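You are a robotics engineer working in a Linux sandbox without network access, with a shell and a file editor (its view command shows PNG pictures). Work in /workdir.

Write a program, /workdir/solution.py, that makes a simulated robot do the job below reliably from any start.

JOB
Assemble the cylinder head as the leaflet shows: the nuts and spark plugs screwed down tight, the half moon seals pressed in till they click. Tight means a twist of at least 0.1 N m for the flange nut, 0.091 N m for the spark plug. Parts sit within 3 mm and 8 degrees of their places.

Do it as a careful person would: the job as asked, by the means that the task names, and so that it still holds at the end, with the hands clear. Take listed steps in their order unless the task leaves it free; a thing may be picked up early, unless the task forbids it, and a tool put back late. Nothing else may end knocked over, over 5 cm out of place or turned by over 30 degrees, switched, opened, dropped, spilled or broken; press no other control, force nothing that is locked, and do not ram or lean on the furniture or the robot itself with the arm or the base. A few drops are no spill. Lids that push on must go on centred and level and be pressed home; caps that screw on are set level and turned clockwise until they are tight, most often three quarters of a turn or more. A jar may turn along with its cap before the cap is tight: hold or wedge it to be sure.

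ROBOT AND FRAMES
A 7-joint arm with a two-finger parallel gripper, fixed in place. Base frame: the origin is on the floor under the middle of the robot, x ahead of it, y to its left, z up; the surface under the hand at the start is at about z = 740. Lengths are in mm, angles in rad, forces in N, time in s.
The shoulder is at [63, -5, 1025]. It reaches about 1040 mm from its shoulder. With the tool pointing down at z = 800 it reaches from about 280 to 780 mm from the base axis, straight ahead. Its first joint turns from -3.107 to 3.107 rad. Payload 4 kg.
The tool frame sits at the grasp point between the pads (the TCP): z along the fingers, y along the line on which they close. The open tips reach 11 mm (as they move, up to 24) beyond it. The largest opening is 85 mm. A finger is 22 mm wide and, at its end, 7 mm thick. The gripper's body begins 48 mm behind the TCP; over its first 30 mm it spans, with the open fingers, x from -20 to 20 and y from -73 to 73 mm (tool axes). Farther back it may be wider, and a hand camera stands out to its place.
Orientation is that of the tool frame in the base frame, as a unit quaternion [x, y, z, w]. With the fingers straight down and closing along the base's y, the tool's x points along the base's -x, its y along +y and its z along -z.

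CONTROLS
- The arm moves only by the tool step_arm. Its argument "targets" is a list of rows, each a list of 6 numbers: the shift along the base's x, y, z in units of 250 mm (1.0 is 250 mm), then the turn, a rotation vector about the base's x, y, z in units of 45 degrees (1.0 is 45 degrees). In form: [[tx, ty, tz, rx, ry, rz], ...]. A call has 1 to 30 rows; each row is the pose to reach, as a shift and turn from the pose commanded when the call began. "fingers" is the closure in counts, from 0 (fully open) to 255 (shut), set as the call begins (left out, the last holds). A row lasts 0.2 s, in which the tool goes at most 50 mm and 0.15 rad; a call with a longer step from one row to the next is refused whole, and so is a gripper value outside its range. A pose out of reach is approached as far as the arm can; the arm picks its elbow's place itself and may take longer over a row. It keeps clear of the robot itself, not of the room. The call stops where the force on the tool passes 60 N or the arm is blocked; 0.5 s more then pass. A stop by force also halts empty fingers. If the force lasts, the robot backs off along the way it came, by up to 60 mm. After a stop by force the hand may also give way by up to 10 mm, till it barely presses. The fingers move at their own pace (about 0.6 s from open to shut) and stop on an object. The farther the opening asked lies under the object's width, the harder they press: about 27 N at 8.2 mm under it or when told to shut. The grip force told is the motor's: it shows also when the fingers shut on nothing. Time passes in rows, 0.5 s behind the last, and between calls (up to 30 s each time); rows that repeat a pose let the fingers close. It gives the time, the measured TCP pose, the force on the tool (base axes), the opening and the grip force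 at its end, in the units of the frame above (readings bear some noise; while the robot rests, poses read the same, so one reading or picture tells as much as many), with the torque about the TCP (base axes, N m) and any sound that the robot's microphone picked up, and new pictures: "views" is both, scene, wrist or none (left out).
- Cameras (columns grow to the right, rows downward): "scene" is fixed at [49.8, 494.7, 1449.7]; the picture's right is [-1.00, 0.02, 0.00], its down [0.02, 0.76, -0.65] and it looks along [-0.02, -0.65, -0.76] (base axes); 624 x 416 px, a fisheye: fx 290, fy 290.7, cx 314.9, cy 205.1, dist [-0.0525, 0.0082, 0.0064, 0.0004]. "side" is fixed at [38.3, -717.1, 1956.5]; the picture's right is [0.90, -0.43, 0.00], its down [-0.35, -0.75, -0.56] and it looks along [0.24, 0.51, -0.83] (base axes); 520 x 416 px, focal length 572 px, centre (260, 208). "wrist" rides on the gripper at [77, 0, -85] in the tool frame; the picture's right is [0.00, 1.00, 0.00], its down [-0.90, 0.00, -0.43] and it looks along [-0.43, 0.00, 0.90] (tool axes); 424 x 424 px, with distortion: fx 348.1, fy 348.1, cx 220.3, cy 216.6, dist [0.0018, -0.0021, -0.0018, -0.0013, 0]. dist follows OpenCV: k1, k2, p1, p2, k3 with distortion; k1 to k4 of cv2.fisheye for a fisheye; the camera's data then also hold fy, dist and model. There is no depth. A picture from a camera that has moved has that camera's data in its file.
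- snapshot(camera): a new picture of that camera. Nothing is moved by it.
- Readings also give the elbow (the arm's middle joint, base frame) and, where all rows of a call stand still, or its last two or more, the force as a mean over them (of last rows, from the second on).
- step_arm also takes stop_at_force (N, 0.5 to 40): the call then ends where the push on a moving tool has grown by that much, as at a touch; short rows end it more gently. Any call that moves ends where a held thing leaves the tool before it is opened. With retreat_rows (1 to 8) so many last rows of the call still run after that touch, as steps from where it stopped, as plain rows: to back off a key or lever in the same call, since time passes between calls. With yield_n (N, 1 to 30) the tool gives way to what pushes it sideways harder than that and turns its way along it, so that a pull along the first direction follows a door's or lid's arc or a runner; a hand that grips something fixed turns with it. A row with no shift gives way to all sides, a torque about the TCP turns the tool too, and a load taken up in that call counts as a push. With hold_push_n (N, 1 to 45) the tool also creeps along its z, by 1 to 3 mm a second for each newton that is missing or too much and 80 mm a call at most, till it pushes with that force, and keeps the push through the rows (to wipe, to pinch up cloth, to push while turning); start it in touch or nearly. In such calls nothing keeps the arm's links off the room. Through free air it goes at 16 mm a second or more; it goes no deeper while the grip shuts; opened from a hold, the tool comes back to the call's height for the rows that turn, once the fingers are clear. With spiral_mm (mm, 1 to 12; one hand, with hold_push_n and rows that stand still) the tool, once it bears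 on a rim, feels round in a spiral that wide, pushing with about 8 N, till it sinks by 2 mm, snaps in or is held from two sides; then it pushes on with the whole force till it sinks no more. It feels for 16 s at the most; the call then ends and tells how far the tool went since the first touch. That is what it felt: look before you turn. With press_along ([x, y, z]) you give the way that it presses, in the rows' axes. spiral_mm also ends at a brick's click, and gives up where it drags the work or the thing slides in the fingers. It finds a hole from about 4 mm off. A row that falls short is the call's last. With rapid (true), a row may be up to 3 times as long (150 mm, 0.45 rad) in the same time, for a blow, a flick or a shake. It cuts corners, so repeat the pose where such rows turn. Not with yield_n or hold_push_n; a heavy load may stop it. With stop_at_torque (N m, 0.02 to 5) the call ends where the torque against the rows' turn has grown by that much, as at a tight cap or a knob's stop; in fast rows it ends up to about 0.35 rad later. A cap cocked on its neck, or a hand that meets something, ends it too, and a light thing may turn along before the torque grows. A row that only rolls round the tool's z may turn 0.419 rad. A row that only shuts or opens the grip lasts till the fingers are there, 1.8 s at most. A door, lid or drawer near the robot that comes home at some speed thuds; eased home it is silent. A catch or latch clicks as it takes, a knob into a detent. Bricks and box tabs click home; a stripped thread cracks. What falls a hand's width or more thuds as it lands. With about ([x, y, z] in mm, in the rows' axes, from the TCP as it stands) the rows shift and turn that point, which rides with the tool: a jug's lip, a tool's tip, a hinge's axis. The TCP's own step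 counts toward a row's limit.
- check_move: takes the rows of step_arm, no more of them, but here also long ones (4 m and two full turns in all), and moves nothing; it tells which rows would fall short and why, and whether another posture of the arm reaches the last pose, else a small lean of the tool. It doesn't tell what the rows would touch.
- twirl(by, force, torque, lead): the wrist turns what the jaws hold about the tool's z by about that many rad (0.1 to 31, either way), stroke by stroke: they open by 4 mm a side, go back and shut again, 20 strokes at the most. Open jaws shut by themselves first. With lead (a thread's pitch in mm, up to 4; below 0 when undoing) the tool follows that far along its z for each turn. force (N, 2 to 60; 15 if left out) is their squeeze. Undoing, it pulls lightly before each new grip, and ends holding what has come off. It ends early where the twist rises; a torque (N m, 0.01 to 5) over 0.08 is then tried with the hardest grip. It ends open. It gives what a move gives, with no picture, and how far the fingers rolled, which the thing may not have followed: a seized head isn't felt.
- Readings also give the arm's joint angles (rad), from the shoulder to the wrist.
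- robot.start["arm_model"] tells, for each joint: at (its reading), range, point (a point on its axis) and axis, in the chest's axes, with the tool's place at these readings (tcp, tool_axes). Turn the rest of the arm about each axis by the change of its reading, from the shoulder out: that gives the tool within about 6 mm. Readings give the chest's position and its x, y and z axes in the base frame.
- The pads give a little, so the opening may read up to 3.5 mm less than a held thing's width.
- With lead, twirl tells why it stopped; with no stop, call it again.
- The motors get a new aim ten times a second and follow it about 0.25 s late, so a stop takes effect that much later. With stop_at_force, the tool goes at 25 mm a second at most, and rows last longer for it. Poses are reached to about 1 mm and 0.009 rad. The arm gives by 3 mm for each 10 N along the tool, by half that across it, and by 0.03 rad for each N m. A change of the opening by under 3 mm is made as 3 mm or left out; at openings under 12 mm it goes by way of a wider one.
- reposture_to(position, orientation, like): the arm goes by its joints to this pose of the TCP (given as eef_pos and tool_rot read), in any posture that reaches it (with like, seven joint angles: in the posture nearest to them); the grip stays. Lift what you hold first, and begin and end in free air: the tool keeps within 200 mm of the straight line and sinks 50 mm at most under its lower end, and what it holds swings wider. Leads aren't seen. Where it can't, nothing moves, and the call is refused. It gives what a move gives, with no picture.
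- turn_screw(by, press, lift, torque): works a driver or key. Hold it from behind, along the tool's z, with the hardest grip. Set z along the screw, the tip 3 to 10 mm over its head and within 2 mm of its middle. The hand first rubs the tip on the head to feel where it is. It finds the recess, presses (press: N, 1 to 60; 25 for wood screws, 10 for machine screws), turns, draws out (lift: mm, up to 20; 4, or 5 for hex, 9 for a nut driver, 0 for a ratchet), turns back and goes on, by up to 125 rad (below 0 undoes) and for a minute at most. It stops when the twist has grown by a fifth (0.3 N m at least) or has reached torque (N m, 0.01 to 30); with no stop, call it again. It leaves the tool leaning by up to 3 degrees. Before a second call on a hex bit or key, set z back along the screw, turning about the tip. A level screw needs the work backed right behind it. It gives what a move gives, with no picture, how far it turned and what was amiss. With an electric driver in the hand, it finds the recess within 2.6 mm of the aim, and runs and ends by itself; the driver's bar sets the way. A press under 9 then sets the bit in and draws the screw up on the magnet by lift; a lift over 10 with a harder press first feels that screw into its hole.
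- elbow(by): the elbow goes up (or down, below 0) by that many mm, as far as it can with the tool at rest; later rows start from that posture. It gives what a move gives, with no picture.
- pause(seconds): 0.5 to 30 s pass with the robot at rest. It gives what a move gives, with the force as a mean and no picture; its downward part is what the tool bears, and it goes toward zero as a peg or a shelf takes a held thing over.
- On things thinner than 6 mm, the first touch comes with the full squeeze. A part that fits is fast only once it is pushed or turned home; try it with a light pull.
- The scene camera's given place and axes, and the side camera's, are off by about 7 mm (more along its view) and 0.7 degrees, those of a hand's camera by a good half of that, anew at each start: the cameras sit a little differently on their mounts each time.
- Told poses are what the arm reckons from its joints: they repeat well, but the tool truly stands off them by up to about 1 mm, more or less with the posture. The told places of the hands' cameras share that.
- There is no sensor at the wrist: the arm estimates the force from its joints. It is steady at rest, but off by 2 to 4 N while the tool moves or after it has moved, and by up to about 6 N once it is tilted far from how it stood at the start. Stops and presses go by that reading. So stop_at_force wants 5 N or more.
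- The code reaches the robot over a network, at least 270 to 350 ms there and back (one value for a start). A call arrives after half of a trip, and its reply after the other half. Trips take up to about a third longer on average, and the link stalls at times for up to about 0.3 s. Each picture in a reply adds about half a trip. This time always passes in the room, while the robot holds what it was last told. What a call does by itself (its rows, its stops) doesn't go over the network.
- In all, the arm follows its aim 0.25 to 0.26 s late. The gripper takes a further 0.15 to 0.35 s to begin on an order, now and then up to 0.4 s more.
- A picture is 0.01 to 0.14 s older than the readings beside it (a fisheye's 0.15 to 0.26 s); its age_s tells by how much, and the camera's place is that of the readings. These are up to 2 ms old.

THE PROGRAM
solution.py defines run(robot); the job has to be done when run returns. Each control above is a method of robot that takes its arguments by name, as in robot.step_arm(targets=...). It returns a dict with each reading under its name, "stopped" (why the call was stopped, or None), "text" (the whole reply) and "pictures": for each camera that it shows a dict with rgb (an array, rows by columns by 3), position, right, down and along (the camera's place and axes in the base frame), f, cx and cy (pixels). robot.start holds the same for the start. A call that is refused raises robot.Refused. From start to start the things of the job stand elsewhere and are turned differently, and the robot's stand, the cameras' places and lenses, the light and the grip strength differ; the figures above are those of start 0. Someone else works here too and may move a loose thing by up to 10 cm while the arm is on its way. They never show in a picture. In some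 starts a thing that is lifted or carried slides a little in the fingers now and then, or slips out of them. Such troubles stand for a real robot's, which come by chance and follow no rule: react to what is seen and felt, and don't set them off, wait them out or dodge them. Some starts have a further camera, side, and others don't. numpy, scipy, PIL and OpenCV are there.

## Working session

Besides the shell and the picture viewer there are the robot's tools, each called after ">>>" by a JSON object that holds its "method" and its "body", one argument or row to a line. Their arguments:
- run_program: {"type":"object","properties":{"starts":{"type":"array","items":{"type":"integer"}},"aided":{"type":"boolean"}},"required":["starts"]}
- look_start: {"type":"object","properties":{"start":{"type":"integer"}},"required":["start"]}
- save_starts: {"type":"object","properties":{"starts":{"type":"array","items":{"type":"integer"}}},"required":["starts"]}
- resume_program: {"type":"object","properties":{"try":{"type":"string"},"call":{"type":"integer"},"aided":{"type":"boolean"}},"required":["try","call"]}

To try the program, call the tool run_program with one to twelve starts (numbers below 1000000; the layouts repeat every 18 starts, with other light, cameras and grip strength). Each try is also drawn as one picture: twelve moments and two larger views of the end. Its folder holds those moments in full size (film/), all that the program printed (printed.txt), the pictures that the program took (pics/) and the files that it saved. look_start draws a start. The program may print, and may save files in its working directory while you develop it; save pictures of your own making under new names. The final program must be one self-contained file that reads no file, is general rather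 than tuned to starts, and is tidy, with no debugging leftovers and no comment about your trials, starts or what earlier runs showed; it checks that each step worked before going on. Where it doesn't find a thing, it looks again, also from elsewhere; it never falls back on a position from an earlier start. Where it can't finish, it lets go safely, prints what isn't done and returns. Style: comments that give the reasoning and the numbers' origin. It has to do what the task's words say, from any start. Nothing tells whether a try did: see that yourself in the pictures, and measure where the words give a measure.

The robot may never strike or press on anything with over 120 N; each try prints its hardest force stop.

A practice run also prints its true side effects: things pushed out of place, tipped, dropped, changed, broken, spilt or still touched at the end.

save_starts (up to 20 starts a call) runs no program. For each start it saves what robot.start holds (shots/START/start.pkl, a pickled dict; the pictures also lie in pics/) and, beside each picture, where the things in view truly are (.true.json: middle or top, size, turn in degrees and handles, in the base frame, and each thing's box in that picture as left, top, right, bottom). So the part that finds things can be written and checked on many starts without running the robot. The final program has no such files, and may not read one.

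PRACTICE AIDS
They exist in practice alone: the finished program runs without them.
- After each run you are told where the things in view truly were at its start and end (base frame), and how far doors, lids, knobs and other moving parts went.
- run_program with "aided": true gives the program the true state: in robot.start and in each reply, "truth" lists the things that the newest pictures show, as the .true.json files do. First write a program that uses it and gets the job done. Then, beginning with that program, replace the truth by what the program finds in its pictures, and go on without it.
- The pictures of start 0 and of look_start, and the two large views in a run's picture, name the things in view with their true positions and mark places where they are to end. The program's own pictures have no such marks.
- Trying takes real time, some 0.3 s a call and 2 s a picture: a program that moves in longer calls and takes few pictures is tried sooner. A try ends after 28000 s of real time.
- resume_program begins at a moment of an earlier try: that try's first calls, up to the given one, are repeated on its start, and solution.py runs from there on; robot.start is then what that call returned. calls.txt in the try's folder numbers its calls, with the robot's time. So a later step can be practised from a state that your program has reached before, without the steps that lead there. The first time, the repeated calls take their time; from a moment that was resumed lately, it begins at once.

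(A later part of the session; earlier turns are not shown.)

View /workdir/runs/056_start1035/film.png

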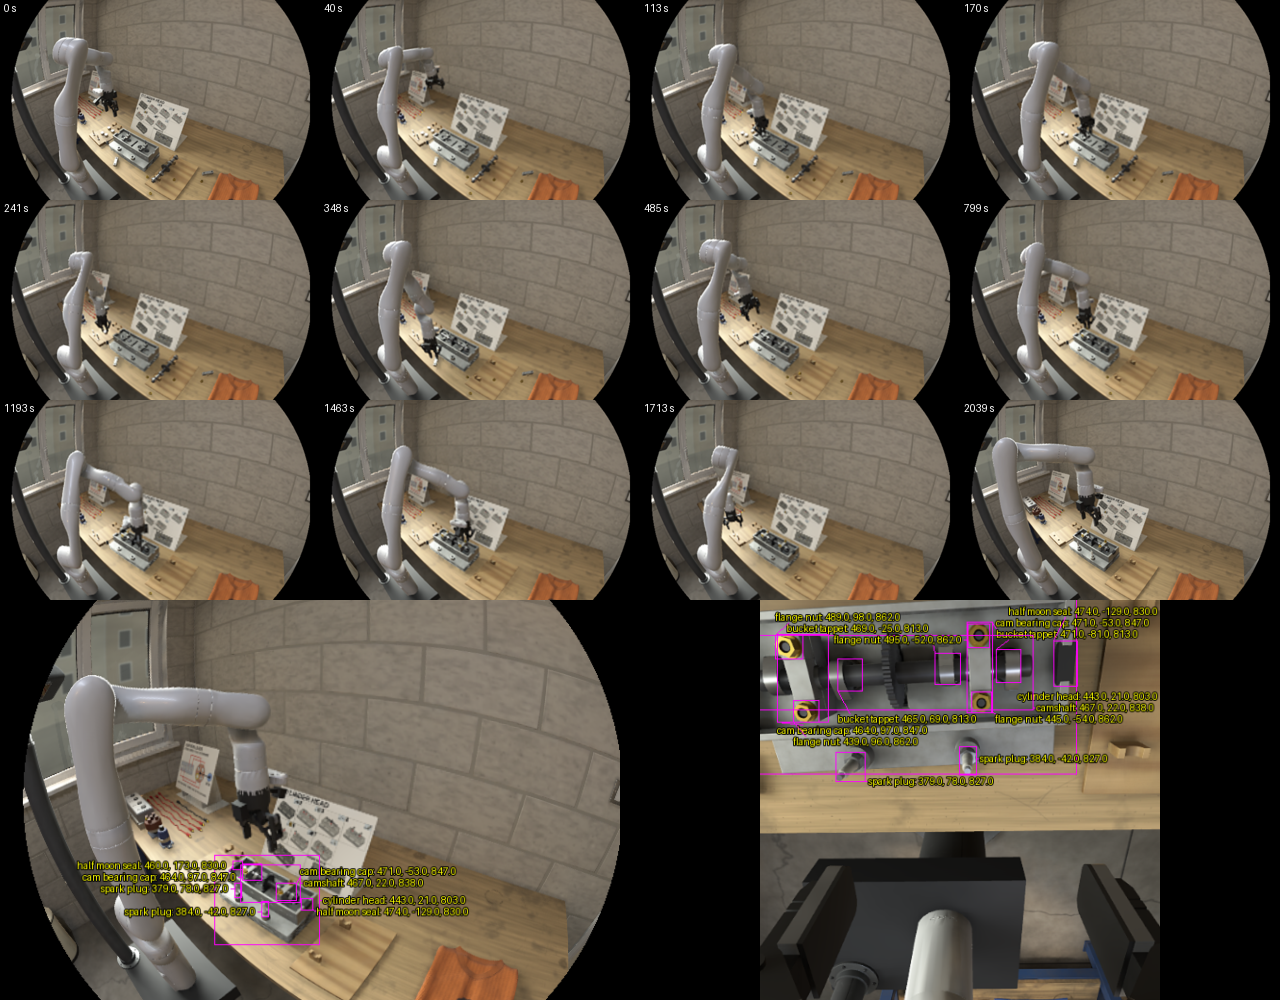

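>>> {"method": "run_program", "body": {
  "starts": [1038,1039,1040,1041,1042,1043]
}}

```text
start 1038: the program ran to its end; ended at 1840 s after 287 calls; force stops 0; side effects: none; picture: runs/057_start1038/film.png
truly, at the start (base frame, mm): cylinder head middle [341.0, 354.0, 803.0], turned -45.0 degrees; bucket tappet middle [86.0, 573.0, 761.0], turned -47.0 degrees; bucket tappet middle [145.0, 529.0, 761.0], turned 7.0 degrees; bucket tappet middle [133.0, 617.0, 761.0], turned -47.0 degrees; bucket tappet middle [181.0, 566.0, 761.0], turned -47.0 degrees; camshaft middle [520.0, 187.0, 781.0], turned 45.0 degrees; cam bearing cap middle [585.0, -13.0, 749.0], turned -119.0 degrees; cam bearing cap middle [632.0, 67.0, 755.0], turned -130.0 degrees; flange nut middle [567.0, 110.0, 754.0], turned -145.0 degrees; flange nut middle [546.0, -54.0, 745.0], turned -25.0 degrees; flange nut middle [522.0, 374.0, 745.0], turned -109.0 degrees; flange nut middle [449.0, 16.0, 745.0], turned -89.0 degrees; spark plug middle [32.0, 521.0, 782.0], turned -47.0 degrees; spark plug middle [80.0, 470.0, 782.0], turned -47.0 degrees; half moon seal middle [217.0, 708.0, 750.0], turned -25.0 degrees; half moon seal middle [158.0, 346.0, 749.0], turned -121.0 degrees
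truly, at the end (base frame, mm): cylinder head middle [341.0, 354.0, 803.0], turned -45.0 degrees; bucket tappet middle [324.0, 404.0, 813.0], turned -6.0 degrees; bucket tappet middle [391.0, 338.0, 813.0], turned 57.0 degrees; bucket tappet middle [284.0, 443.0, 813.0], turned 9.0 degrees; bucket tappet middle [431.0, 299.0, 813.0], turned -167.0 degrees; camshaft middle [358.0, 370.0, 838.0], turned 135.0 degrees; cam bearing cap middle [411.0, 318.0, 847.0], turned 136.0 degrees; cam bearing cap middle [304.0, 424.0, 847.0], turned -45.0 degrees; flange nut middle [287.0, 406.0, 862.0], turned -92.0 degrees; flange nut middle [393.0, 300.0, 862.0], turned -32.0 degrees; flange nut middle [322.0, 441.0, 862.0], turned -94.0 degrees; flange nut middle [429.0, 336.0, 862.0], turned -94.0 degrees; spark plug middle [340.0, 267.0, 827.0], turned -104.0 degrees; spark plug middle [255.0, 352.0, 827.0], turned -44.0 degrees; half moon seal middle [465.0, 265.0, 830.0], turned 135.0 degrees; half moon seal middle [250.0, 477.0, 830.0], turned 135.0 degrees
The cylinder head is assembled.

start 1039: the program ran to its end; ended at 1876 s after 294 calls; force stops 0; side effects: none; picture: runs/057_start1039/film.png
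truly, at the start (base frame, mm): cylinder head middle [437.0, -59.0, 803.0], turned -85.0 degrees; bucket tappet middle [411.0, 291.0, 761.0], turned -95.0 degrees; bucket tappet middle [404.0, 221.0, 761.0], turned -95.0 degrees; bucket tappet middle [454.0, 283.0, 761.0], turned 5.0 degrees; bucket tappet middle [469.0, 215.0, 761.0], turned -95.0 degrees; camshaft middle [450.0, -285.0, 781.0], turned 0.0 degrees; cam bearing cap middle [496.0, -506.0, 749.0], turned 109.0 degrees; cam bearing cap middle [392.0, -369.0, 758.0], turned 93.0 degrees; flange nut middle [450.0, -350.0, 754.0], turned -120.0 degrees; flange nut middle [595.0, -463.0, 745.0], turned 7.0 degrees; flange nut middle [551.0, -351.0, 754.0], turned 6.0 degrees; flange nut middle [280.0, -349.0, 745.0], turned 161.0 degrees; spark plug middle [336.0, 297.0, 782.0], turned -95.0 degrees; spark plug middle [329.0, 228.0, 782.0], turned -95.0 degrees; half moon seal middle [514.0, 141.0, 749.0], turned -157.0 degrees; half moon seal middle [489.0, 351.0, 749.0], turned -160.0 degrees
truly, at the end (base frame, mm): cylinder head middle [437.0, -59.0, 803.0], turned -85.0 degrees; bucket tappet middle [465.0, -104.0, 813.0], turned 153.0 degrees; bucket tappet middle [469.0, -160.0, 813.0], turned 143.0 degrees; bucket tappet middle [457.0, -10.0, 813.0], turned -115.0 degrees; bucket tappet middle [452.0, 46.0, 813.0], turned -27.0 degrees; camshaft middle [461.0, -57.0, 838.0], turned 95.0 degrees; cam bearing cap middle [468.0, -131.0, 847.0], turned 95.0 degrees; cam bearing cap middle [455.0, 18.0, 847.0], turned 95.0 degrees; flange nut middle [480.0, 20.0, 862.0], turned -132.0 degrees; flange nut middle [430.0, 16.0, 862.0], turned 48.0 degrees; flange nut middle [442.0, -134.0, 862.0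], turned -12.0 degrees; flange nut middle [492.0, -129.0, 862.0], turned 168.0 degrees; spark plug middle [380.0, -124.0, 827.0], turned -174.0 degrees; spark plug middle [370.0, -4.0, 827.0], turned -145.0 degrees; half moon seal middle [474.0, -207.0, 830.0], turned -85.0 degrees; half moon seal middle [448.0, 94.0, 830.0], turned 95.0 degrees
The cylinder head is assembled.

start 1040: the program ran to its end; ended at 1910 s after 295 calls; force stops 0; side effects: none; picture: runs/057_start1040/film.png
truly, at the start (base frame, mm): cylinder head middle [380.0, 401.0, 803.0], turned -34.0 degrees; bucket tappet middle [115.0, 594.0, 761.0], turned -47.0 degrees; bucket tappet middle [156.0, 572.0, 761.0], turned 118.0 degrees; bucket tappet middle [162.0, 639.0, 761.0], turned -47.0 degrees; bucket tappet middle [210.0, 588.0, 761.0], turned -47.0 degrees; camshaft middle [526.0, 210.0, 781.0], turned 45.0 degrees; cam bearing cap middle [361.0, 211.0, 749.0], turned 22.0 degrees; cam bearing cap middle [784.0, 147.0, 749.0], turned 85.0 degrees; flange nut middle [587.0, 178.0, 754.0], turned -45.0 degrees; flange nut middle [706.0, 215.0, 754.0], turned 48.0 degrees; flange nut middle [462.0, 64.0, 749.0], turned 66.0 degrees; flange nut middle [585.0, 98.0, 754.0], turned 170.0 degrees; spark plug middle [60.0, 542.0, 782.0], turned -47.0 degrees; spark plug middle [108.0, 492.0, 782.0], turned -47.0 degrees; half moon seal middle [61.0, 605.0, 758.0], turned -147.0 degrees; half moon seal middle [167.0, 393.0, 749.0], turned 177.0 degrees
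truly, at the end (base frame, mm): cylinder head middle [380.0, 401.0, 803.0], turned -34.0 degrees; bucket tappet middle [433.0, 396.0, 813.0], turned 162.0 degrees; bucket tappet middle [480.0, 365.0, 813.0], turned 2.0 degrees; bucket tappet middle [308.0, 479.0, 813.0], turned 21.0 degrees; bucket tappet middle [355.0, 448.0, 813.0], turned 21.0 degrees; camshaft middle [393.0, 422.0, 838.0], turned 146.0 degrees; cam bearing cap middle [332.0, 463.0, 847.0], turned 147.0 degrees; cam bearing cap middle [456.0, 380.0, 847.0], turned 147.0 degrees; flange nut middle [345.0, 484.0, 862.0], turned -21.0 degrees; flange nut middle [470.0, 401.0, 862.0], turned 37.0 degrees; flange nut middle [317.0, 442.0, 862.0], turned -20.0 degrees; flange nut middle [442.0, 359.0, 862.0], turned 159.0 degrees; spark plug middle [296.0, 383.0, 827.0], turned -91.0 degrees; spark plug middle [396.0, 317.0, 827.0], turned -61.0 degrees; half moon seal middle [268.0, 505.0, 830.0], turned -33.0 degrees; half moon seal middle [520.0, 338.0, 830.0], turned 146.0 degrees
The cylinder head is assembled.

start 1041: the program ran to its end; ended at 1849 s after 285 calls; force stops 0; side effects: none; picture: runs/057_start1041/film.png
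truly, at the start (base frame, mm): cylinder head middle [439.0, 294.0, 803.0], turned -47.0 degrees; bucket tappet middle [214.0, 527.0, 761.0], turned -100.0 degrees; bucket tappet middle [240.0, 488.0, 761.0], turned -45.0 degrees; bucket tappet middle [237.0, 583.0, 761.0], turned -45.0 degrees; bucket tappet middle [286.0, 534.0, 761.0], turned -45.0 degrees; camshaft middle [624.0, 151.0, 781.0], turned 47.0 degrees; cam bearing cap middle [677.0, -41.0, 749.0], turned 65.0 degrees; cam bearing cap middle [765.0, 129.0, 758.0], turned -134.0 degrees; flange nut middle [706.0, 134.0, 754.0], turned 133.0 degrees; flange nut middle [427.0, 123.0, 745.0], turned 137.0 degrees; flange nut middle [619.0, 27.0, 754.0], turned 57.0 degrees; flange nut middle [859.0, 175.0, 745.0], turned -70.0 degrees; spark plug middle [138.0, 484.0, 782.0], turned -45.0 degrees; spark plug middle [187.0, 435.0, 782.0], turned -45.0 degrees; half moon seal middle [213.0, 353.0, 749.0], turned 22.0 degrees; half moon seal middle [489.0, 461.0, 749.0], turned -129.0 degrees
truly, at the end (base frame, mm): cylinder head middle [439.0, 294.0, 803.0], turned -47.0 degrees; bucket tappet middle [488.0, 276.0, 813.0], turned 131.0 degrees; bucket tappet middle [526.0, 234.0, 813.0], turned -156.0 degrees; bucket tappet middle [387.0, 387.0, 813.0], turned 21.0 degrees; bucket tappet middle [425.0, 345.0, 813.0], turned 26.0 degrees; camshaft middle [456.0, 311.0, 838.0], turned 133.0 degrees; cam bearing cap middle [406.0, 366.0, 847.0], turned -47.0 degrees; cam bearing cap middle [508.0, 256.0, 847.0], turned 133.0 degrees; flange nut middle [489.0, 238.0, 862.0], turned 127.0 degrees; flange nut middle [526.0, 272.0, 862.0], turned 84.0 degrees; flange nut middle [424.0, 383.0, 862.0],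 turned 85.0 degrees; flange nut middle [387.0, 349.0, 862.0], turned -153.0 degrees; spark plug middle [353.0, 296.0, 827.0], turned -77.0 degrees; spark plug middle [434.0, 208.0, 827.0], turned -79.0 degrees; half moon seal middle [354.0, 422.0, 830.0], turned -47.0 degrees; half moon seal middle [559.0, 200.0, 830.0], turned -47.0 degrees
The cylinder head is assembled.

start 1042: the program ran to its end; ended at 1976 s after 312 calls; force stops 0; side effects: none; picture: runs/057_start1042/film.png
truly, at the start (base frame, mm): cylinder head middle [512.0, 277.0, 803.0], turned -44.0 degrees; bucket tappet middle [226.0, 502.0, 761.0], turned -45.0 degrees; bucket tappet middle [276.0, 453.0, 761.0], turned -45.0 degrees; bucket tappet middle [301.0, 538.0, 761.0], turned -141.0 degrees; bucket tappet middle [322.0, 499.0, 761.0], turned -45.0 degrees; camshaft middle [661.0, 117.0, 781.0], turned 45.0 degrees; cam bearing cap middle [438.0, 132.0, 749.0], turned 95.0 degrees; cam bearing cap middle [905.0, 172.0, 749.0], turned 136.0 degrees; flange nut middle [725.0, 65.0, 754.0], turned -153.0 degrees; flange nut middle [553.0, -29.0, 745.0], turned 12.0 degrees; flange nut middle [785.0, -39.0, 745.0], turned 55.0 degrees; spark plug middle [173.0, 449.0, 782.0], turned -45.0 degrees; spark plug middle [223.0, 400.0, 782.0], turned -45.0 degrees; half moon seal middle [204.0, 578.0, 749.0], turned 145.0 degrees; half moon seal middle [185.0, 344.0, 749.0], turned 4.0 degrees; tappet board middle [276.0, 502.0, 755.0], turned -45.0 degrees
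truly, at the end (base frame, mm): cylinder head middle [512.0, 277.0, 803.0], turned -44.0 degrees; bucket tappet middle [563.0, 262.0, 813.0], turned -165.0 degrees; bucket tappet middle [494.0, 327.0, 813.0], turned -159.0 degrees; bucket tappet middle [603.0, 223.0, 813.0], turned 105.0 degrees; bucket tappet middle [454.0, 366.0, 813.0], turned -169.0 degrees; camshaft middle [528.0, 295.0, 838.0], turned 136.0 degrees; cam bearing cap middle [582.0, 243.0, 847.0], turned -44.0 degrees; cam bearing cap middle [474.0, 346.0, 847.0], turned -44.0 degrees; flange nut middle [457.0, 329.0, 862.0], turned -153.0 degrees; flange nut middle [565.0, 225.0, 862.0], turned 28.0 degrees; flange nut middle [492.0, 365.0, 862.0], turned 27.0 degrees; flange nut middle [600.0, 261.0, 862.0], turned 88.0 degrees; spark plug middle [426.0, 274.0, 827.0], turned -73.0 degrees; spark plug middle [512.0, 191.0, 827.0], turned -105.0 degrees; half moon seal middle [420.0, 399.0, 830.0], turned -44.0 degrees; half moon seal middle [637.0, 190.0, 830.0], turned -44.0 degrees
The cylinder head is assembled.

start 1043: the program ran to its end; ended at 1895 s after 303 calls; force stops 0; side effects: none; picture: runs/057_start1043/film.png
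truly, at the start (base frame, mm): cylinder head middle [375.0, -184.0, 803.0], turned -82.0 degrees; bucket tappet middle [355.0, 138.0, 761.0], turned 163.0 degrees; bucket tappet middle [369.0, 74.0, 761.0], turned -85.0 degrees; bucket tappet middle [427.0, 150.0, 761.0], turned -85.0 degrees; bucket tappet middle [426.0, 75.0, 761.0], turned 132.0 degrees; camshaft middle [400.0, -435.0, 781.0], turned 0.0 degrees; cam bearing cap middle [233.0, -311.0, 749.0], turned -1.0 degrees; cam bearing cap middle [450.0, -636.0, 749.0], turned 135.0 degrees; flange nut middle [420.0, -500.0, 754.0], turned -90.0 degrees; flange nut middle [519.0, -573.0, 754.0], turned -64.0 degrees; flange nut middle [276.0, -533.0, 754.0], turned -159.0 degrees; flange nut middle [368.0, -557.0, 754.0], turned 37.0 degrees; spark plug middle [288.0, 137.0, 782.0], turned -85.0 degrees; spark plug middle [295.0, 67.0, 782.0], turned -85.0 degrees; half moon seal middle [411.0, 219.0, 748.0], turned 153.0 degrees; half moon seal middle [532.0, 231.0, 749.0], turned 173.0 degrees
truly, at the end (base frame, mm): cylinder head middle [375.0, -184.0, 803.0], turned -82.0 degrees; bucket tappet middle [384.0, -79.0, 813.0], turned 53.0 degrees; bucket tappet middle [405.0, -227.0, 813.0], turned 180.0 degrees; bucket tappet middle [413.0, -283.0, 813.0], turned 171.0 degrees; bucket tappet middle [392.0, -134.0, 813.0], turned 37.0 degrees; camshaft middle [399.0, -181.0, 838.0], turned 98.0 degrees; cam bearing cap middle [409.0, -255.0, 847.0], turned -82.0 degrees; cam bearing cap middle [388.0, -106.0, 847.0], turned 98.0 degrees; flange nut middle [363.0, -110.0, 862.0], turned -68.0 degrees; flange nut middle [434.0, -251.0, 862.0], turned -11.0 degrees; flange nut middle [384.0, -258.0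, 862.0], turned -130.0 degrees; flange nut middle [413.0, -103.0, 862.0], turned 49.0 degrees; spark plug middle [305.0, -133.0, 827.0], turned -142.0 degrees; spark plug middle [322.0, -252.0, 827.0], turned -142.0 degrees; half moon seal middle [378.0, -31.0, 830.0], turned 98.0 degrees; half moon seal middle [420.0, -330.0, 830.0], turned 99.0 degrees
The cylinder head is assembled.
```

```bash
cd /workdir && cmp solution.py tmp/solution_1320.py && cmp solution.py runs/057_start1043/solution.py && echo same; ls runs | tail -7
```

```text
same
056_start1037
057_start1038
057_start1039
057_start1040
057_start1041
057_start1042
057_start1043
```

>>> {"method": "run_program", "body": {
  "starts": [1044,1045,1046,1047,1048,1049]
}}

```text
start 1044: the program ran to its end; ended at 1973 s after 321 calls; force stops 0; side effects: none; picture: runs/058_start1044/film.png
truly, at the start (base frame, mm): cylinder head middle [389.0, 34.0, 803.0], turned 97.0 degrees; bucket tappet middle [406.0, 336.0, 761.0], turned -175.0 degrees; bucket tappet middle [404.0, 292.0, 761.0], turned -95.0 degrees; bucket tappet middle [475.0, 357.0, 761.0], turned -95.0 degrees; bucket tappet middle [451.0, 296.0, 761.0], turned 65.0 degrees; camshaft middle [450.0, -235.0, 781.0], turned 0.0 degrees; cam bearing cap middle [284.0, -329.0, 749.0], turned 0.0 degrees; cam bearing cap middle [532.0, -311.0, 758.0], turned -112.0 degrees; flange nut middle [456.0, -331.0, 754.0], turned -54.0 degrees; flange nut middle [374.0, -426.0, 745.0], turned -72.0 degrees; flange nut middle [541.0, -83.0, 745.0], turned 86.0 degrees; spark plug middle [335.0, 369.0, 782.0], turned -95.0 degrees; spark plug middle [329.0, 299.0, 782.0], turned -95.0 degrees; half moon seal middle [524.0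, 219.0, 748.0], turned -94.0 degrees; half moon seal middle [581.0, 113.0, 749.0], turned 129.0 degrees; cylinder head leaflet middle [721.0, -32.0, 873.0], turned -88.0 degrees
truly, at the end (base frame, mm): cylinder head middle [389.0, 34.0, 803.0], turned 97.0 degrees; bucket tappet middle [361.0, 78.0, 813.0], turned -128.0 degrees; bucket tappet middle [371.0, -15.0, 813.0], turned 130.0 degrees; bucket tappet middle [377.0, -71.0, 813.0], turned 141.0 degrees; bucket tappet middle [354.0, 134.0, 813.0], turned -88.0 degrees; camshaft middle [365.0, 32.0, 838.0], turned 97.0 degrees; cam bearing cap middle [374.0, -43.0, 847.0], turned -83.0 degrees; cam bearing cap middle [357.0, 107.0, 847.0], turned 97.0 degrees; flange nut middle [349.0, -46.0, 862.0], turned -71.0 degrees; flange nut middle [399.0, -40.0, 862.0], turned -129.0 degrees; flange nut middle [382.0, 109.0, 862.0], turned -11.0 degrees; flange nut middle [332.0, 103.0, 862.0], turned 106.0 degrees; spark plug middle [444.0, 101.0, 827.0], turned -142.0 degrees; spark plug middle [458.0, -18.0, 827.0], turned -142.0 degrees; half moon seal middle [348.0, 181.0, 830.0], turned -84.0 degrees; half moon seal middle [383.0, -119.0, 830.0], turned -84.0 degrees
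Trying again: the tappet slipped out of the jaws.
Trying again: the bearing cap slipped out of the jaws.
The cylinder head is assembled.

start 1045: the program ran to its end; ended at 1997 s after 329 calls; force stops 0; side effects: none; picture: runs/058_start1045/film.png
truly, at the start (base frame, mm): cylinder head middle [542.0, -174.0, 803.0], turned -71.0 degrees; bucket tappet middle [534.0, 120.0, 761.0], turned -21.0 degrees; bucket tappet middle [515.0, 75.0, 761.0], turned -90.0 degrees; bucket tappet middle [580.0, 145.0, 761.0], turned -90.0 degrees; bucket tappet middle [580.0, 75.0, 761.0], turned -90.0 degrees; camshaft middle [550.0, -435.0, 781.0], turned 0.0 degrees; cam bearing cap middle [426.0, -555.0, 758.0], turned 162.0 degrees; cam bearing cap middle [693.0, -523.0, 756.0], turned -47.0 degrees; flange nut middle [590.0, -529.0, 754.0], turned 135.0 degrees; flange nut middle [386.0, -341.0, 745.0], turned -3.0 degrees; flange nut middle [470.0, -601.0, 747.0], turned -14.0 degrees; flange nut middle [505.0, -663.0, 745.0], turned -143.0 degrees; spark plug middle [440.0, 145.0, 782.0], turned -90.0 degrees; spark plug middle [440.0, 75.0, 782.0], turned -90.0 degrees; half moon seal middle [382.0, 57.0, 749.0], turned 11.0 degrees; half moon seal middle [634.0, 98.0, 758.0], turned 31.0 degrees
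truly, at the end (base frame, mm): cylinder head middle [542.0, -174.0, 803.0], turned -71.0 degrees; bucket tappet middle [598.0, -263.0, 813.0], turned -105.0 degrees; bucket tappet middle [532.0, -69.0, 813.0], turned 178.0 degrees; bucket tappet middle [580.0, -210.0, 813.0], turned -171.0 degrees; bucket tappet middle [550.0, -121.0, 813.0], turned -177.0 degrees; camshaft middle [565.0, -166.0, 838.0], turned 109.0 degrees; cam bearing cap middle [541.0, -95.0, 847.0], turned 108.0 degrees; cam bearing cap middle [589.0, -238.0, 847.0], turned 109.0 degrees; flange nut middle [613.0, -229.0, 862.0], turned -179.0 degrees; flange nut middle [517.0, -103.0, 862.0], turned -58.0 degrees; flange nut middle [565.0, -87.0, 862.0], turned 121.0 degrees; flange nut middle [565.0, -245.0, 862.0], turned -179.0 degrees; spark plug middle [503.0, -250.0, 827.0], turned -149.0 degrees; spark plug middle [464.0, -137.0, 827.0], turned -102.0 degrees; half moon seal middle [517.0, -23.0, 830.0], turned 109.0 degrees; half moon seal middle [613.0, -309.0, 830.0], turned 109.0 degrees
Trying again: the jaws did not shut on the flange nut as they should.
The cylinder head is assembled.

start 1046: the program ran to its end; ended at 1896 s after 304 calls; force stops 0; side effects: none; picture: runs/058_start1046/film.png
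truly, at the start (base frame, mm): cylinder head middle [470.0, 350.0, 803.0], turned -83.0 degrees; bucket tappet middle [227.0, 559.0, 761.0], turned 41.0 degrees; bucket tappet middle [276.0, 523.0, 761.0], turned -45.0 degrees; bucket tappet middle [272.0, 619.0, 761.0], turned -45.0 degrees; bucket tappet middle [322.0, 569.0, 761.0], turned -45.0 degrees; camshaft middle [661.0, 187.0, 781.0], turned 45.0 degrees; cam bearing cap middle [738.0, -53.0, 749.0], turned 104.0 degrees; cam bearing cap middle [728.0, 46.0, 758.0], turned -73.0 degrees; flange nut middle [682.0, 119.0, 754.0], turned 134.0 degrees; flange nut middle [597.0, 13.0, 745.0], turned -170.0 degrees; flange nut middle [754.0, 204.0, 754.0], turned -124.0 degrees; flange nut middle [797.0, 3.0, 745.0], turned 76.0 degrees; spark plug middle [173.0, 520.0, 782.0], turned -45.0 degrees; spark plug middle [223.0, 470.0, 782.0], turned -45.0 degrees; half moon seal middle [169.0, 650.0, 749.0], turned 151.0 degrees; half moon seal middle [356.0, 741.0, 749.0], turned 175.0 degrees
truly, at the end (base frame, mm): cylinder head middle [470.0, 350.0, 803.0], turned -83.0 degrees; bucket tappet middle [488.0, 399.0, 813.0], turned 63.0 degrees; bucket tappet middle [500.0, 306.0, 813.0], turned -14.0 degrees; bucket tappet middle [506.0, 250.0, 813.0], turned -21.0 degrees; bucket tappet middle [482.0, 455.0, 813.0], turned -19.0 degrees; camshaft middle [494.0, 353.0, 838.0], turned 97.0 degrees; cam bearing cap middle [503.0, 278.0, 847.0], turned -83.0 degrees; cam bearing cap middle [485.0, 427.0, 847.0], turned 97.0 degrees; flange nut middle [460.0, 424.0, 862.0], turned 171.0 degrees; flange nut middle [527.0, 281.0, 862.0], turned 169.0 degrees; flange nut middle [478.0, 275.0, 862.0], turned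 -71.0 degrees; flange nut middle [510.0, 430.0, 862.0], turned 110.0 degrees; spark plug middle [401.0, 402.0, 827.0], turned -82.0 degrees; spark plug middle [415.0, 283.0, 827.0], turned -98.0 degrees; half moon seal middle [476.0, 502.0, 830.0], turned 97.0 degrees; half moon seal middle [511.0, 202.0, 830.0], turned -83.0 degrees
Trying again: the flange nut slipped out of the jaws.
The cylinder head is assembled.

start 1047: the program ran to its end; ended at 1919 s after 296 calls; force stops 0; side effects: none; picture: runs/058_start1047/film.png
truly, at the start (base frame, mm): cylinder head middle [410.0, -18.0, 803.0], turned -92.0 degrees; bucket tappet middle [406.0, 329.0, 761.0], turned 56.0 degrees; bucket tappet middle [415.0, 260.0, 761.0], turned -92.0 degrees; bucket tappet middle [482.0, 328.0, 761.0], turned -92.0 degrees; bucket tappet middle [468.0, 286.0, 761.0], turned -102.0 degrees; camshaft middle [450.0, -235.0, 781.0], turned 0.0 degrees; cam bearing cap middle [409.0, -447.0, 749.0], turned 140.0 degrees; cam bearing cap middle [396.0, -332.0, 758.0], turned -99.0 degrees; flange nut middle [495.0, -307.0, 754.0], turned 150.0 degrees; flange nut middle [543.0, 66.0, 745.0], turned -79.0 degrees; flange nut middle [338.0, -370.0, 754.0], turned -40.0 degrees; flange nut middle [533.0, -463.0, 745.0], turned -12.0 degrees; spark plug middle [342.0, 332.0, 782.0], turned -92.0 degrees; spark plug middle [340.0, 262.0, 782.0], turned -92.0 degrees; half moon seal middle [422.0, 198.0, 750.0], turned -178.0 degrees; half moon seal middle [275.0, 236.0, 749.0], turned 38.0 degrees
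truly, at the end (base frame, mm): cylinder head middle [410.0, -17.0, 803.0], turned -92.0 degrees; bucket tappet middle [431.0, -121.0, 813.0], turned -100.0 degrees; bucket tappet middle [436.0, 29.0, 813.0], turned -94.0 degrees; bucket tappet middle [437.0, 85.0, 813.0], turned -39.0 degrees; bucket tappet middle [433.0, -65.0, 813.0], turned 131.0 degrees; camshaft middle [434.0, -18.0, 838.0], turned 88.0 degrees; cam bearing cap middle [432.0, -94.0, 847.0], turned 88.0 degrees; cam bearing cap middle [437.0, 57.0, 847.0], turned 88.0 degrees; flange nut middle [412.0, 58.0, 862.0], turned -138.0 degrees; flange nut middle [457.0, -94.0, 862.0], turned -139.0 degrees; flange nut middle [407.0, -92.0, 862.0], turned -19.0 degrees; flange nut middle [461.0, 56.0, 862.0], turned 40.0 degrees; spark plug middle [346.0, -76.0, 827.0], turned -149.0 degrees; spark plug middle [350.0, 44.0, 827.0], turned -123.0 degrees; half moon seal middle [430.0, -169.0, 830.0], turned 89.0 degrees; half moon seal middle [439.0, 133.0, 830.0], turned -92.0 degrees
Trying again: the tappet is no longer where it was.
The cylinder head is assembled.

start 1048: the program ran to its end; ended at 1962 s after 318 calls; force stops 0; side effects: none; picture: runs/058_start1048/film.png
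truly, at the start (base frame, mm): cylinder head middle [410.0, -382.0, 803.0], turned 64.0 degrees; bucket tappet middle [600.0, -146.0, 761.0], turned -71.0 degrees; bucket tappet middle [555.0, -161.0, 761.0], turned -141.0 degrees; bucket tappet middle [647.0, -193.0, 761.0], turned 86.0 degrees; bucket tappet middle [595.0, -212.0, 761.0], turned -141.0 degrees; camshaft middle [223.0, -555.0, 781.0], turned -45.0 degrees; cam bearing cap middle [131.0, -407.0, 749.0], turned 161.0 degrees; cam bearing cap middle [-33.0, -604.0, 749.0], turned -147.0 degrees; flange nut middle [129.0, -607.0, 754.0], turned -30.0 degrees; flange nut middle [257.0, -687.0, 754.0], turned -1.0 degrees; flange nut middle [245.0, -790.0, 745.0], turned 83.0 degrees; flange nut middle [40.0, -709.0, 745.0], turned 69.0 degrees; spark plug middle [562.0, -59.0, 782.0], turned -141.0 degrees; spark plug middle [508.0, -103.0, 782.0], turned -141.0 degrees; half moon seal middle [458.0, -79.0, 749.0], turned -139.0 degrees; half moon seal middle [750.0, -193.0, 750.0], turned 153.0 degrees
truly, at the end (base frame, mm): cylinder head middle [410.0, -382.0, 803.0], turned 64.0 degrees; bucket tappet middle [368.0, -414.0, 813.0], turned -178.0 degrees; bucket tappet middle [433.0, -279.0, 813.0], turned 114.0 degrees; bucket tappet middle [343.0, -465.0, 813.0], turned -13.0 degrees; bucket tappet middle [409.0, -330.0, 813.0], turned 129.0 degrees; camshaft middle [388.0, -371.0, 838.0], turned 64.0 degrees; cam bearing cap middle [421.0, -304.0, 847.0], turned 64.0 degrees; cam bearing cap middle [355.0, -440.0, 847.0], turned -116.0 degrees; flange nut middle [378.0, -450.0, 862.0], turned -42.0 degrees; flange nut middle [399.0, -293.0, 862.0], turned 16.0 degrees; flange nut middle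 [333.0, -428.0, 862.0], turned -164.0 degrees; flange nut middle [443.0, -315.0, 862.0], turned 78.0 degrees; spark plug middle [492.0, -356.0, 827.0], turned -175.0 degrees; spark plug middle [439.0, -464.0, 827.0], turned -175.0 degrees; half moon seal middle [454.0, -236.0, 830.0], turned -116.0 degrees; half moon seal middle [322.0, -508.0, 830.0], turned 64.0 degrees
The spark plug is not home yet.
The cylinder head is assembled.

start 1049: the program ran to its end; ended at 1889 s after 286 calls; force stops 0; side effects: none; picture: runs/058_start1049/film.png
truly, at the start (base frame, mm): cylinder head middle [358.0, -60.0, 803.0], turned -97.0 degrees; bucket tappet middle [365.0, 245.0, 761.0], turned -90.0 degrees; bucket tappet middle [370.0, 191.0, 761.0], turned 26.0 degrees; bucket tappet middle [430.0, 245.0, 761.0], turned -90.0 degrees; bucket tappet middle [430.0, 175.0, 761.0], turned -90.0 degrees; camshaft middle [400.0, -335.0, 781.0], turned 0.0 degrees; cam bearing cap middle [290.0, -569.0, 749.0], turned 7.0 degrees; cam bearing cap middle [494.0, -424.0, 758.0], turned -30.0 degrees; flange nut middle [435.0, -431.0, 754.0], turned 78.0 degrees; flange nut middle [512.0, -175.0, 745.0], turned -156.0 degrees; flange nut middle [553.0, -512.0, 745.0], turned -66.0 degrees; flange nut middle [407.0, -550.0, 745.0], turned -136.0 degrees; spark plug middle [290.0, 245.0, 782.0], turned -90.0 degrees; spark plug middle [290.0, 175.0, 782.0], turned -90.0 degrees; half moon seal middle [216.0, 234.0, 749.0], turned 180.0 degrees; half moon seal middle [570.0, 148.0, 749.0], turned -15.0 degrees
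truly, at the end (base frame, mm): cylinder head middle [358.0, -60.0, 803.0], turned -97.0 degrees; bucket tappet middle [388.0, -17.0, 813.0], turned -47.0 degrees; bucket tappet middle [376.0, -109.0, 813.0], turned -101.0 degrees; bucket tappet middle [369.0, -165.0, 813.0], turned 137.0 degrees; bucket tappet middle [395.0, 39.0, 813.0], turned -35.0 degrees; camshaft middle [382.0, -63.0, 838.0], turned 83.0 degrees; cam bearing cap middle [373.0, -137.0, 847.0], turned -97.0 degrees; cam bearing cap middle [392.0, 12.0, 847.0], turned 83.0 degrees; flange nut middle [348.0, -134.0, 862.0], turned 96.0 degrees; flange nut middle [397.0, -141.0, 862.0], turned -148.0 degrees; flange nut middle [367.0, 15.0, 862.0], turned -25.0 degrees; flange nut middle [416.0, 8.0, 862.0], turned -85.0 degrees; spark plug middle [289.0, -112.0, 827.0], turned 175.0 degrees; spark plug middle [304.0, 7.0, 827.0], turned -126.0 degrees; half moon seal middle [401.0, 87.0, 830.0], turned 83.0 degrees; half moon seal middle [363.0, -213.0, 830.0], turned 83.0 degrees
The cylinder head is assembled.
```

```bash
cd /workdir && for d in runs/05[678]_start*; do cmp -s solution.py $d/solution.py || echo "differs $d"; done; ls -d runs/05[678]_start* | wc -l; cat runs/05[678]_start*/printed.txt | sort | uniq -c; grep -n "open(\|pickle\|truth" solution.py
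```

```text
18
      1 The bearing cap is not home yet.
     18 The cylinder head is assembled.
      1 The spark plug is not home yet.
      1 Trying again: the bearing cap slipped out of the jaws.
      2 Trying again: the flange nut slipped out of the jaws.
      1 Trying again: the half moon seal slipped out of the jaws.
      1 Trying again: the jaws did not shut on the flange nut as they should.
      1 Trying again: the jaws did not shut on the tappet as they should.
      1 Trying again: the tappet is no longer where it was.
      1 Trying again: the tappet slipped out of the jaws.
```

View /workdir/runs/058_start1048/film.png

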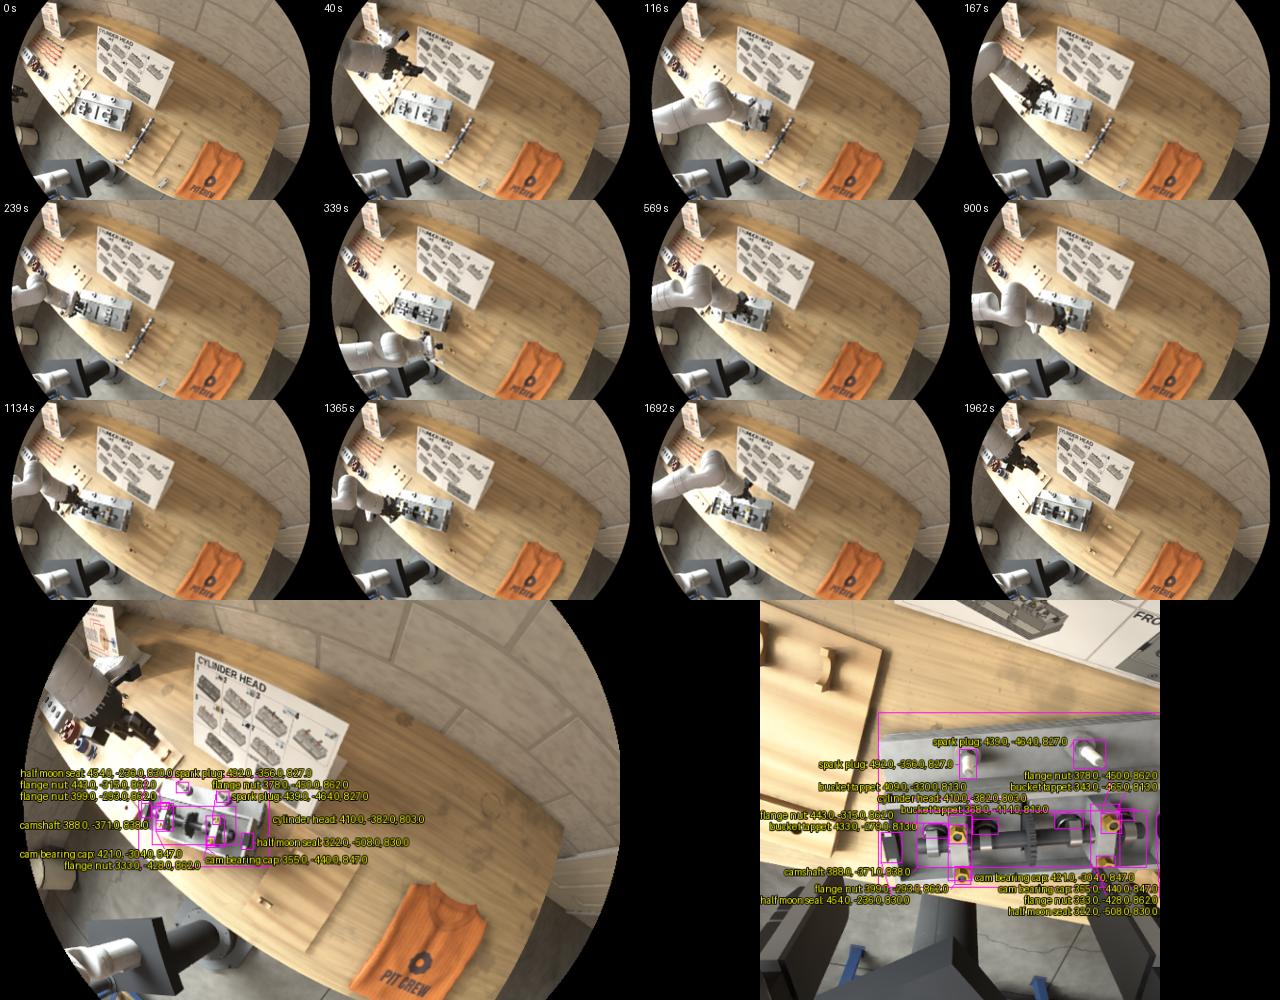

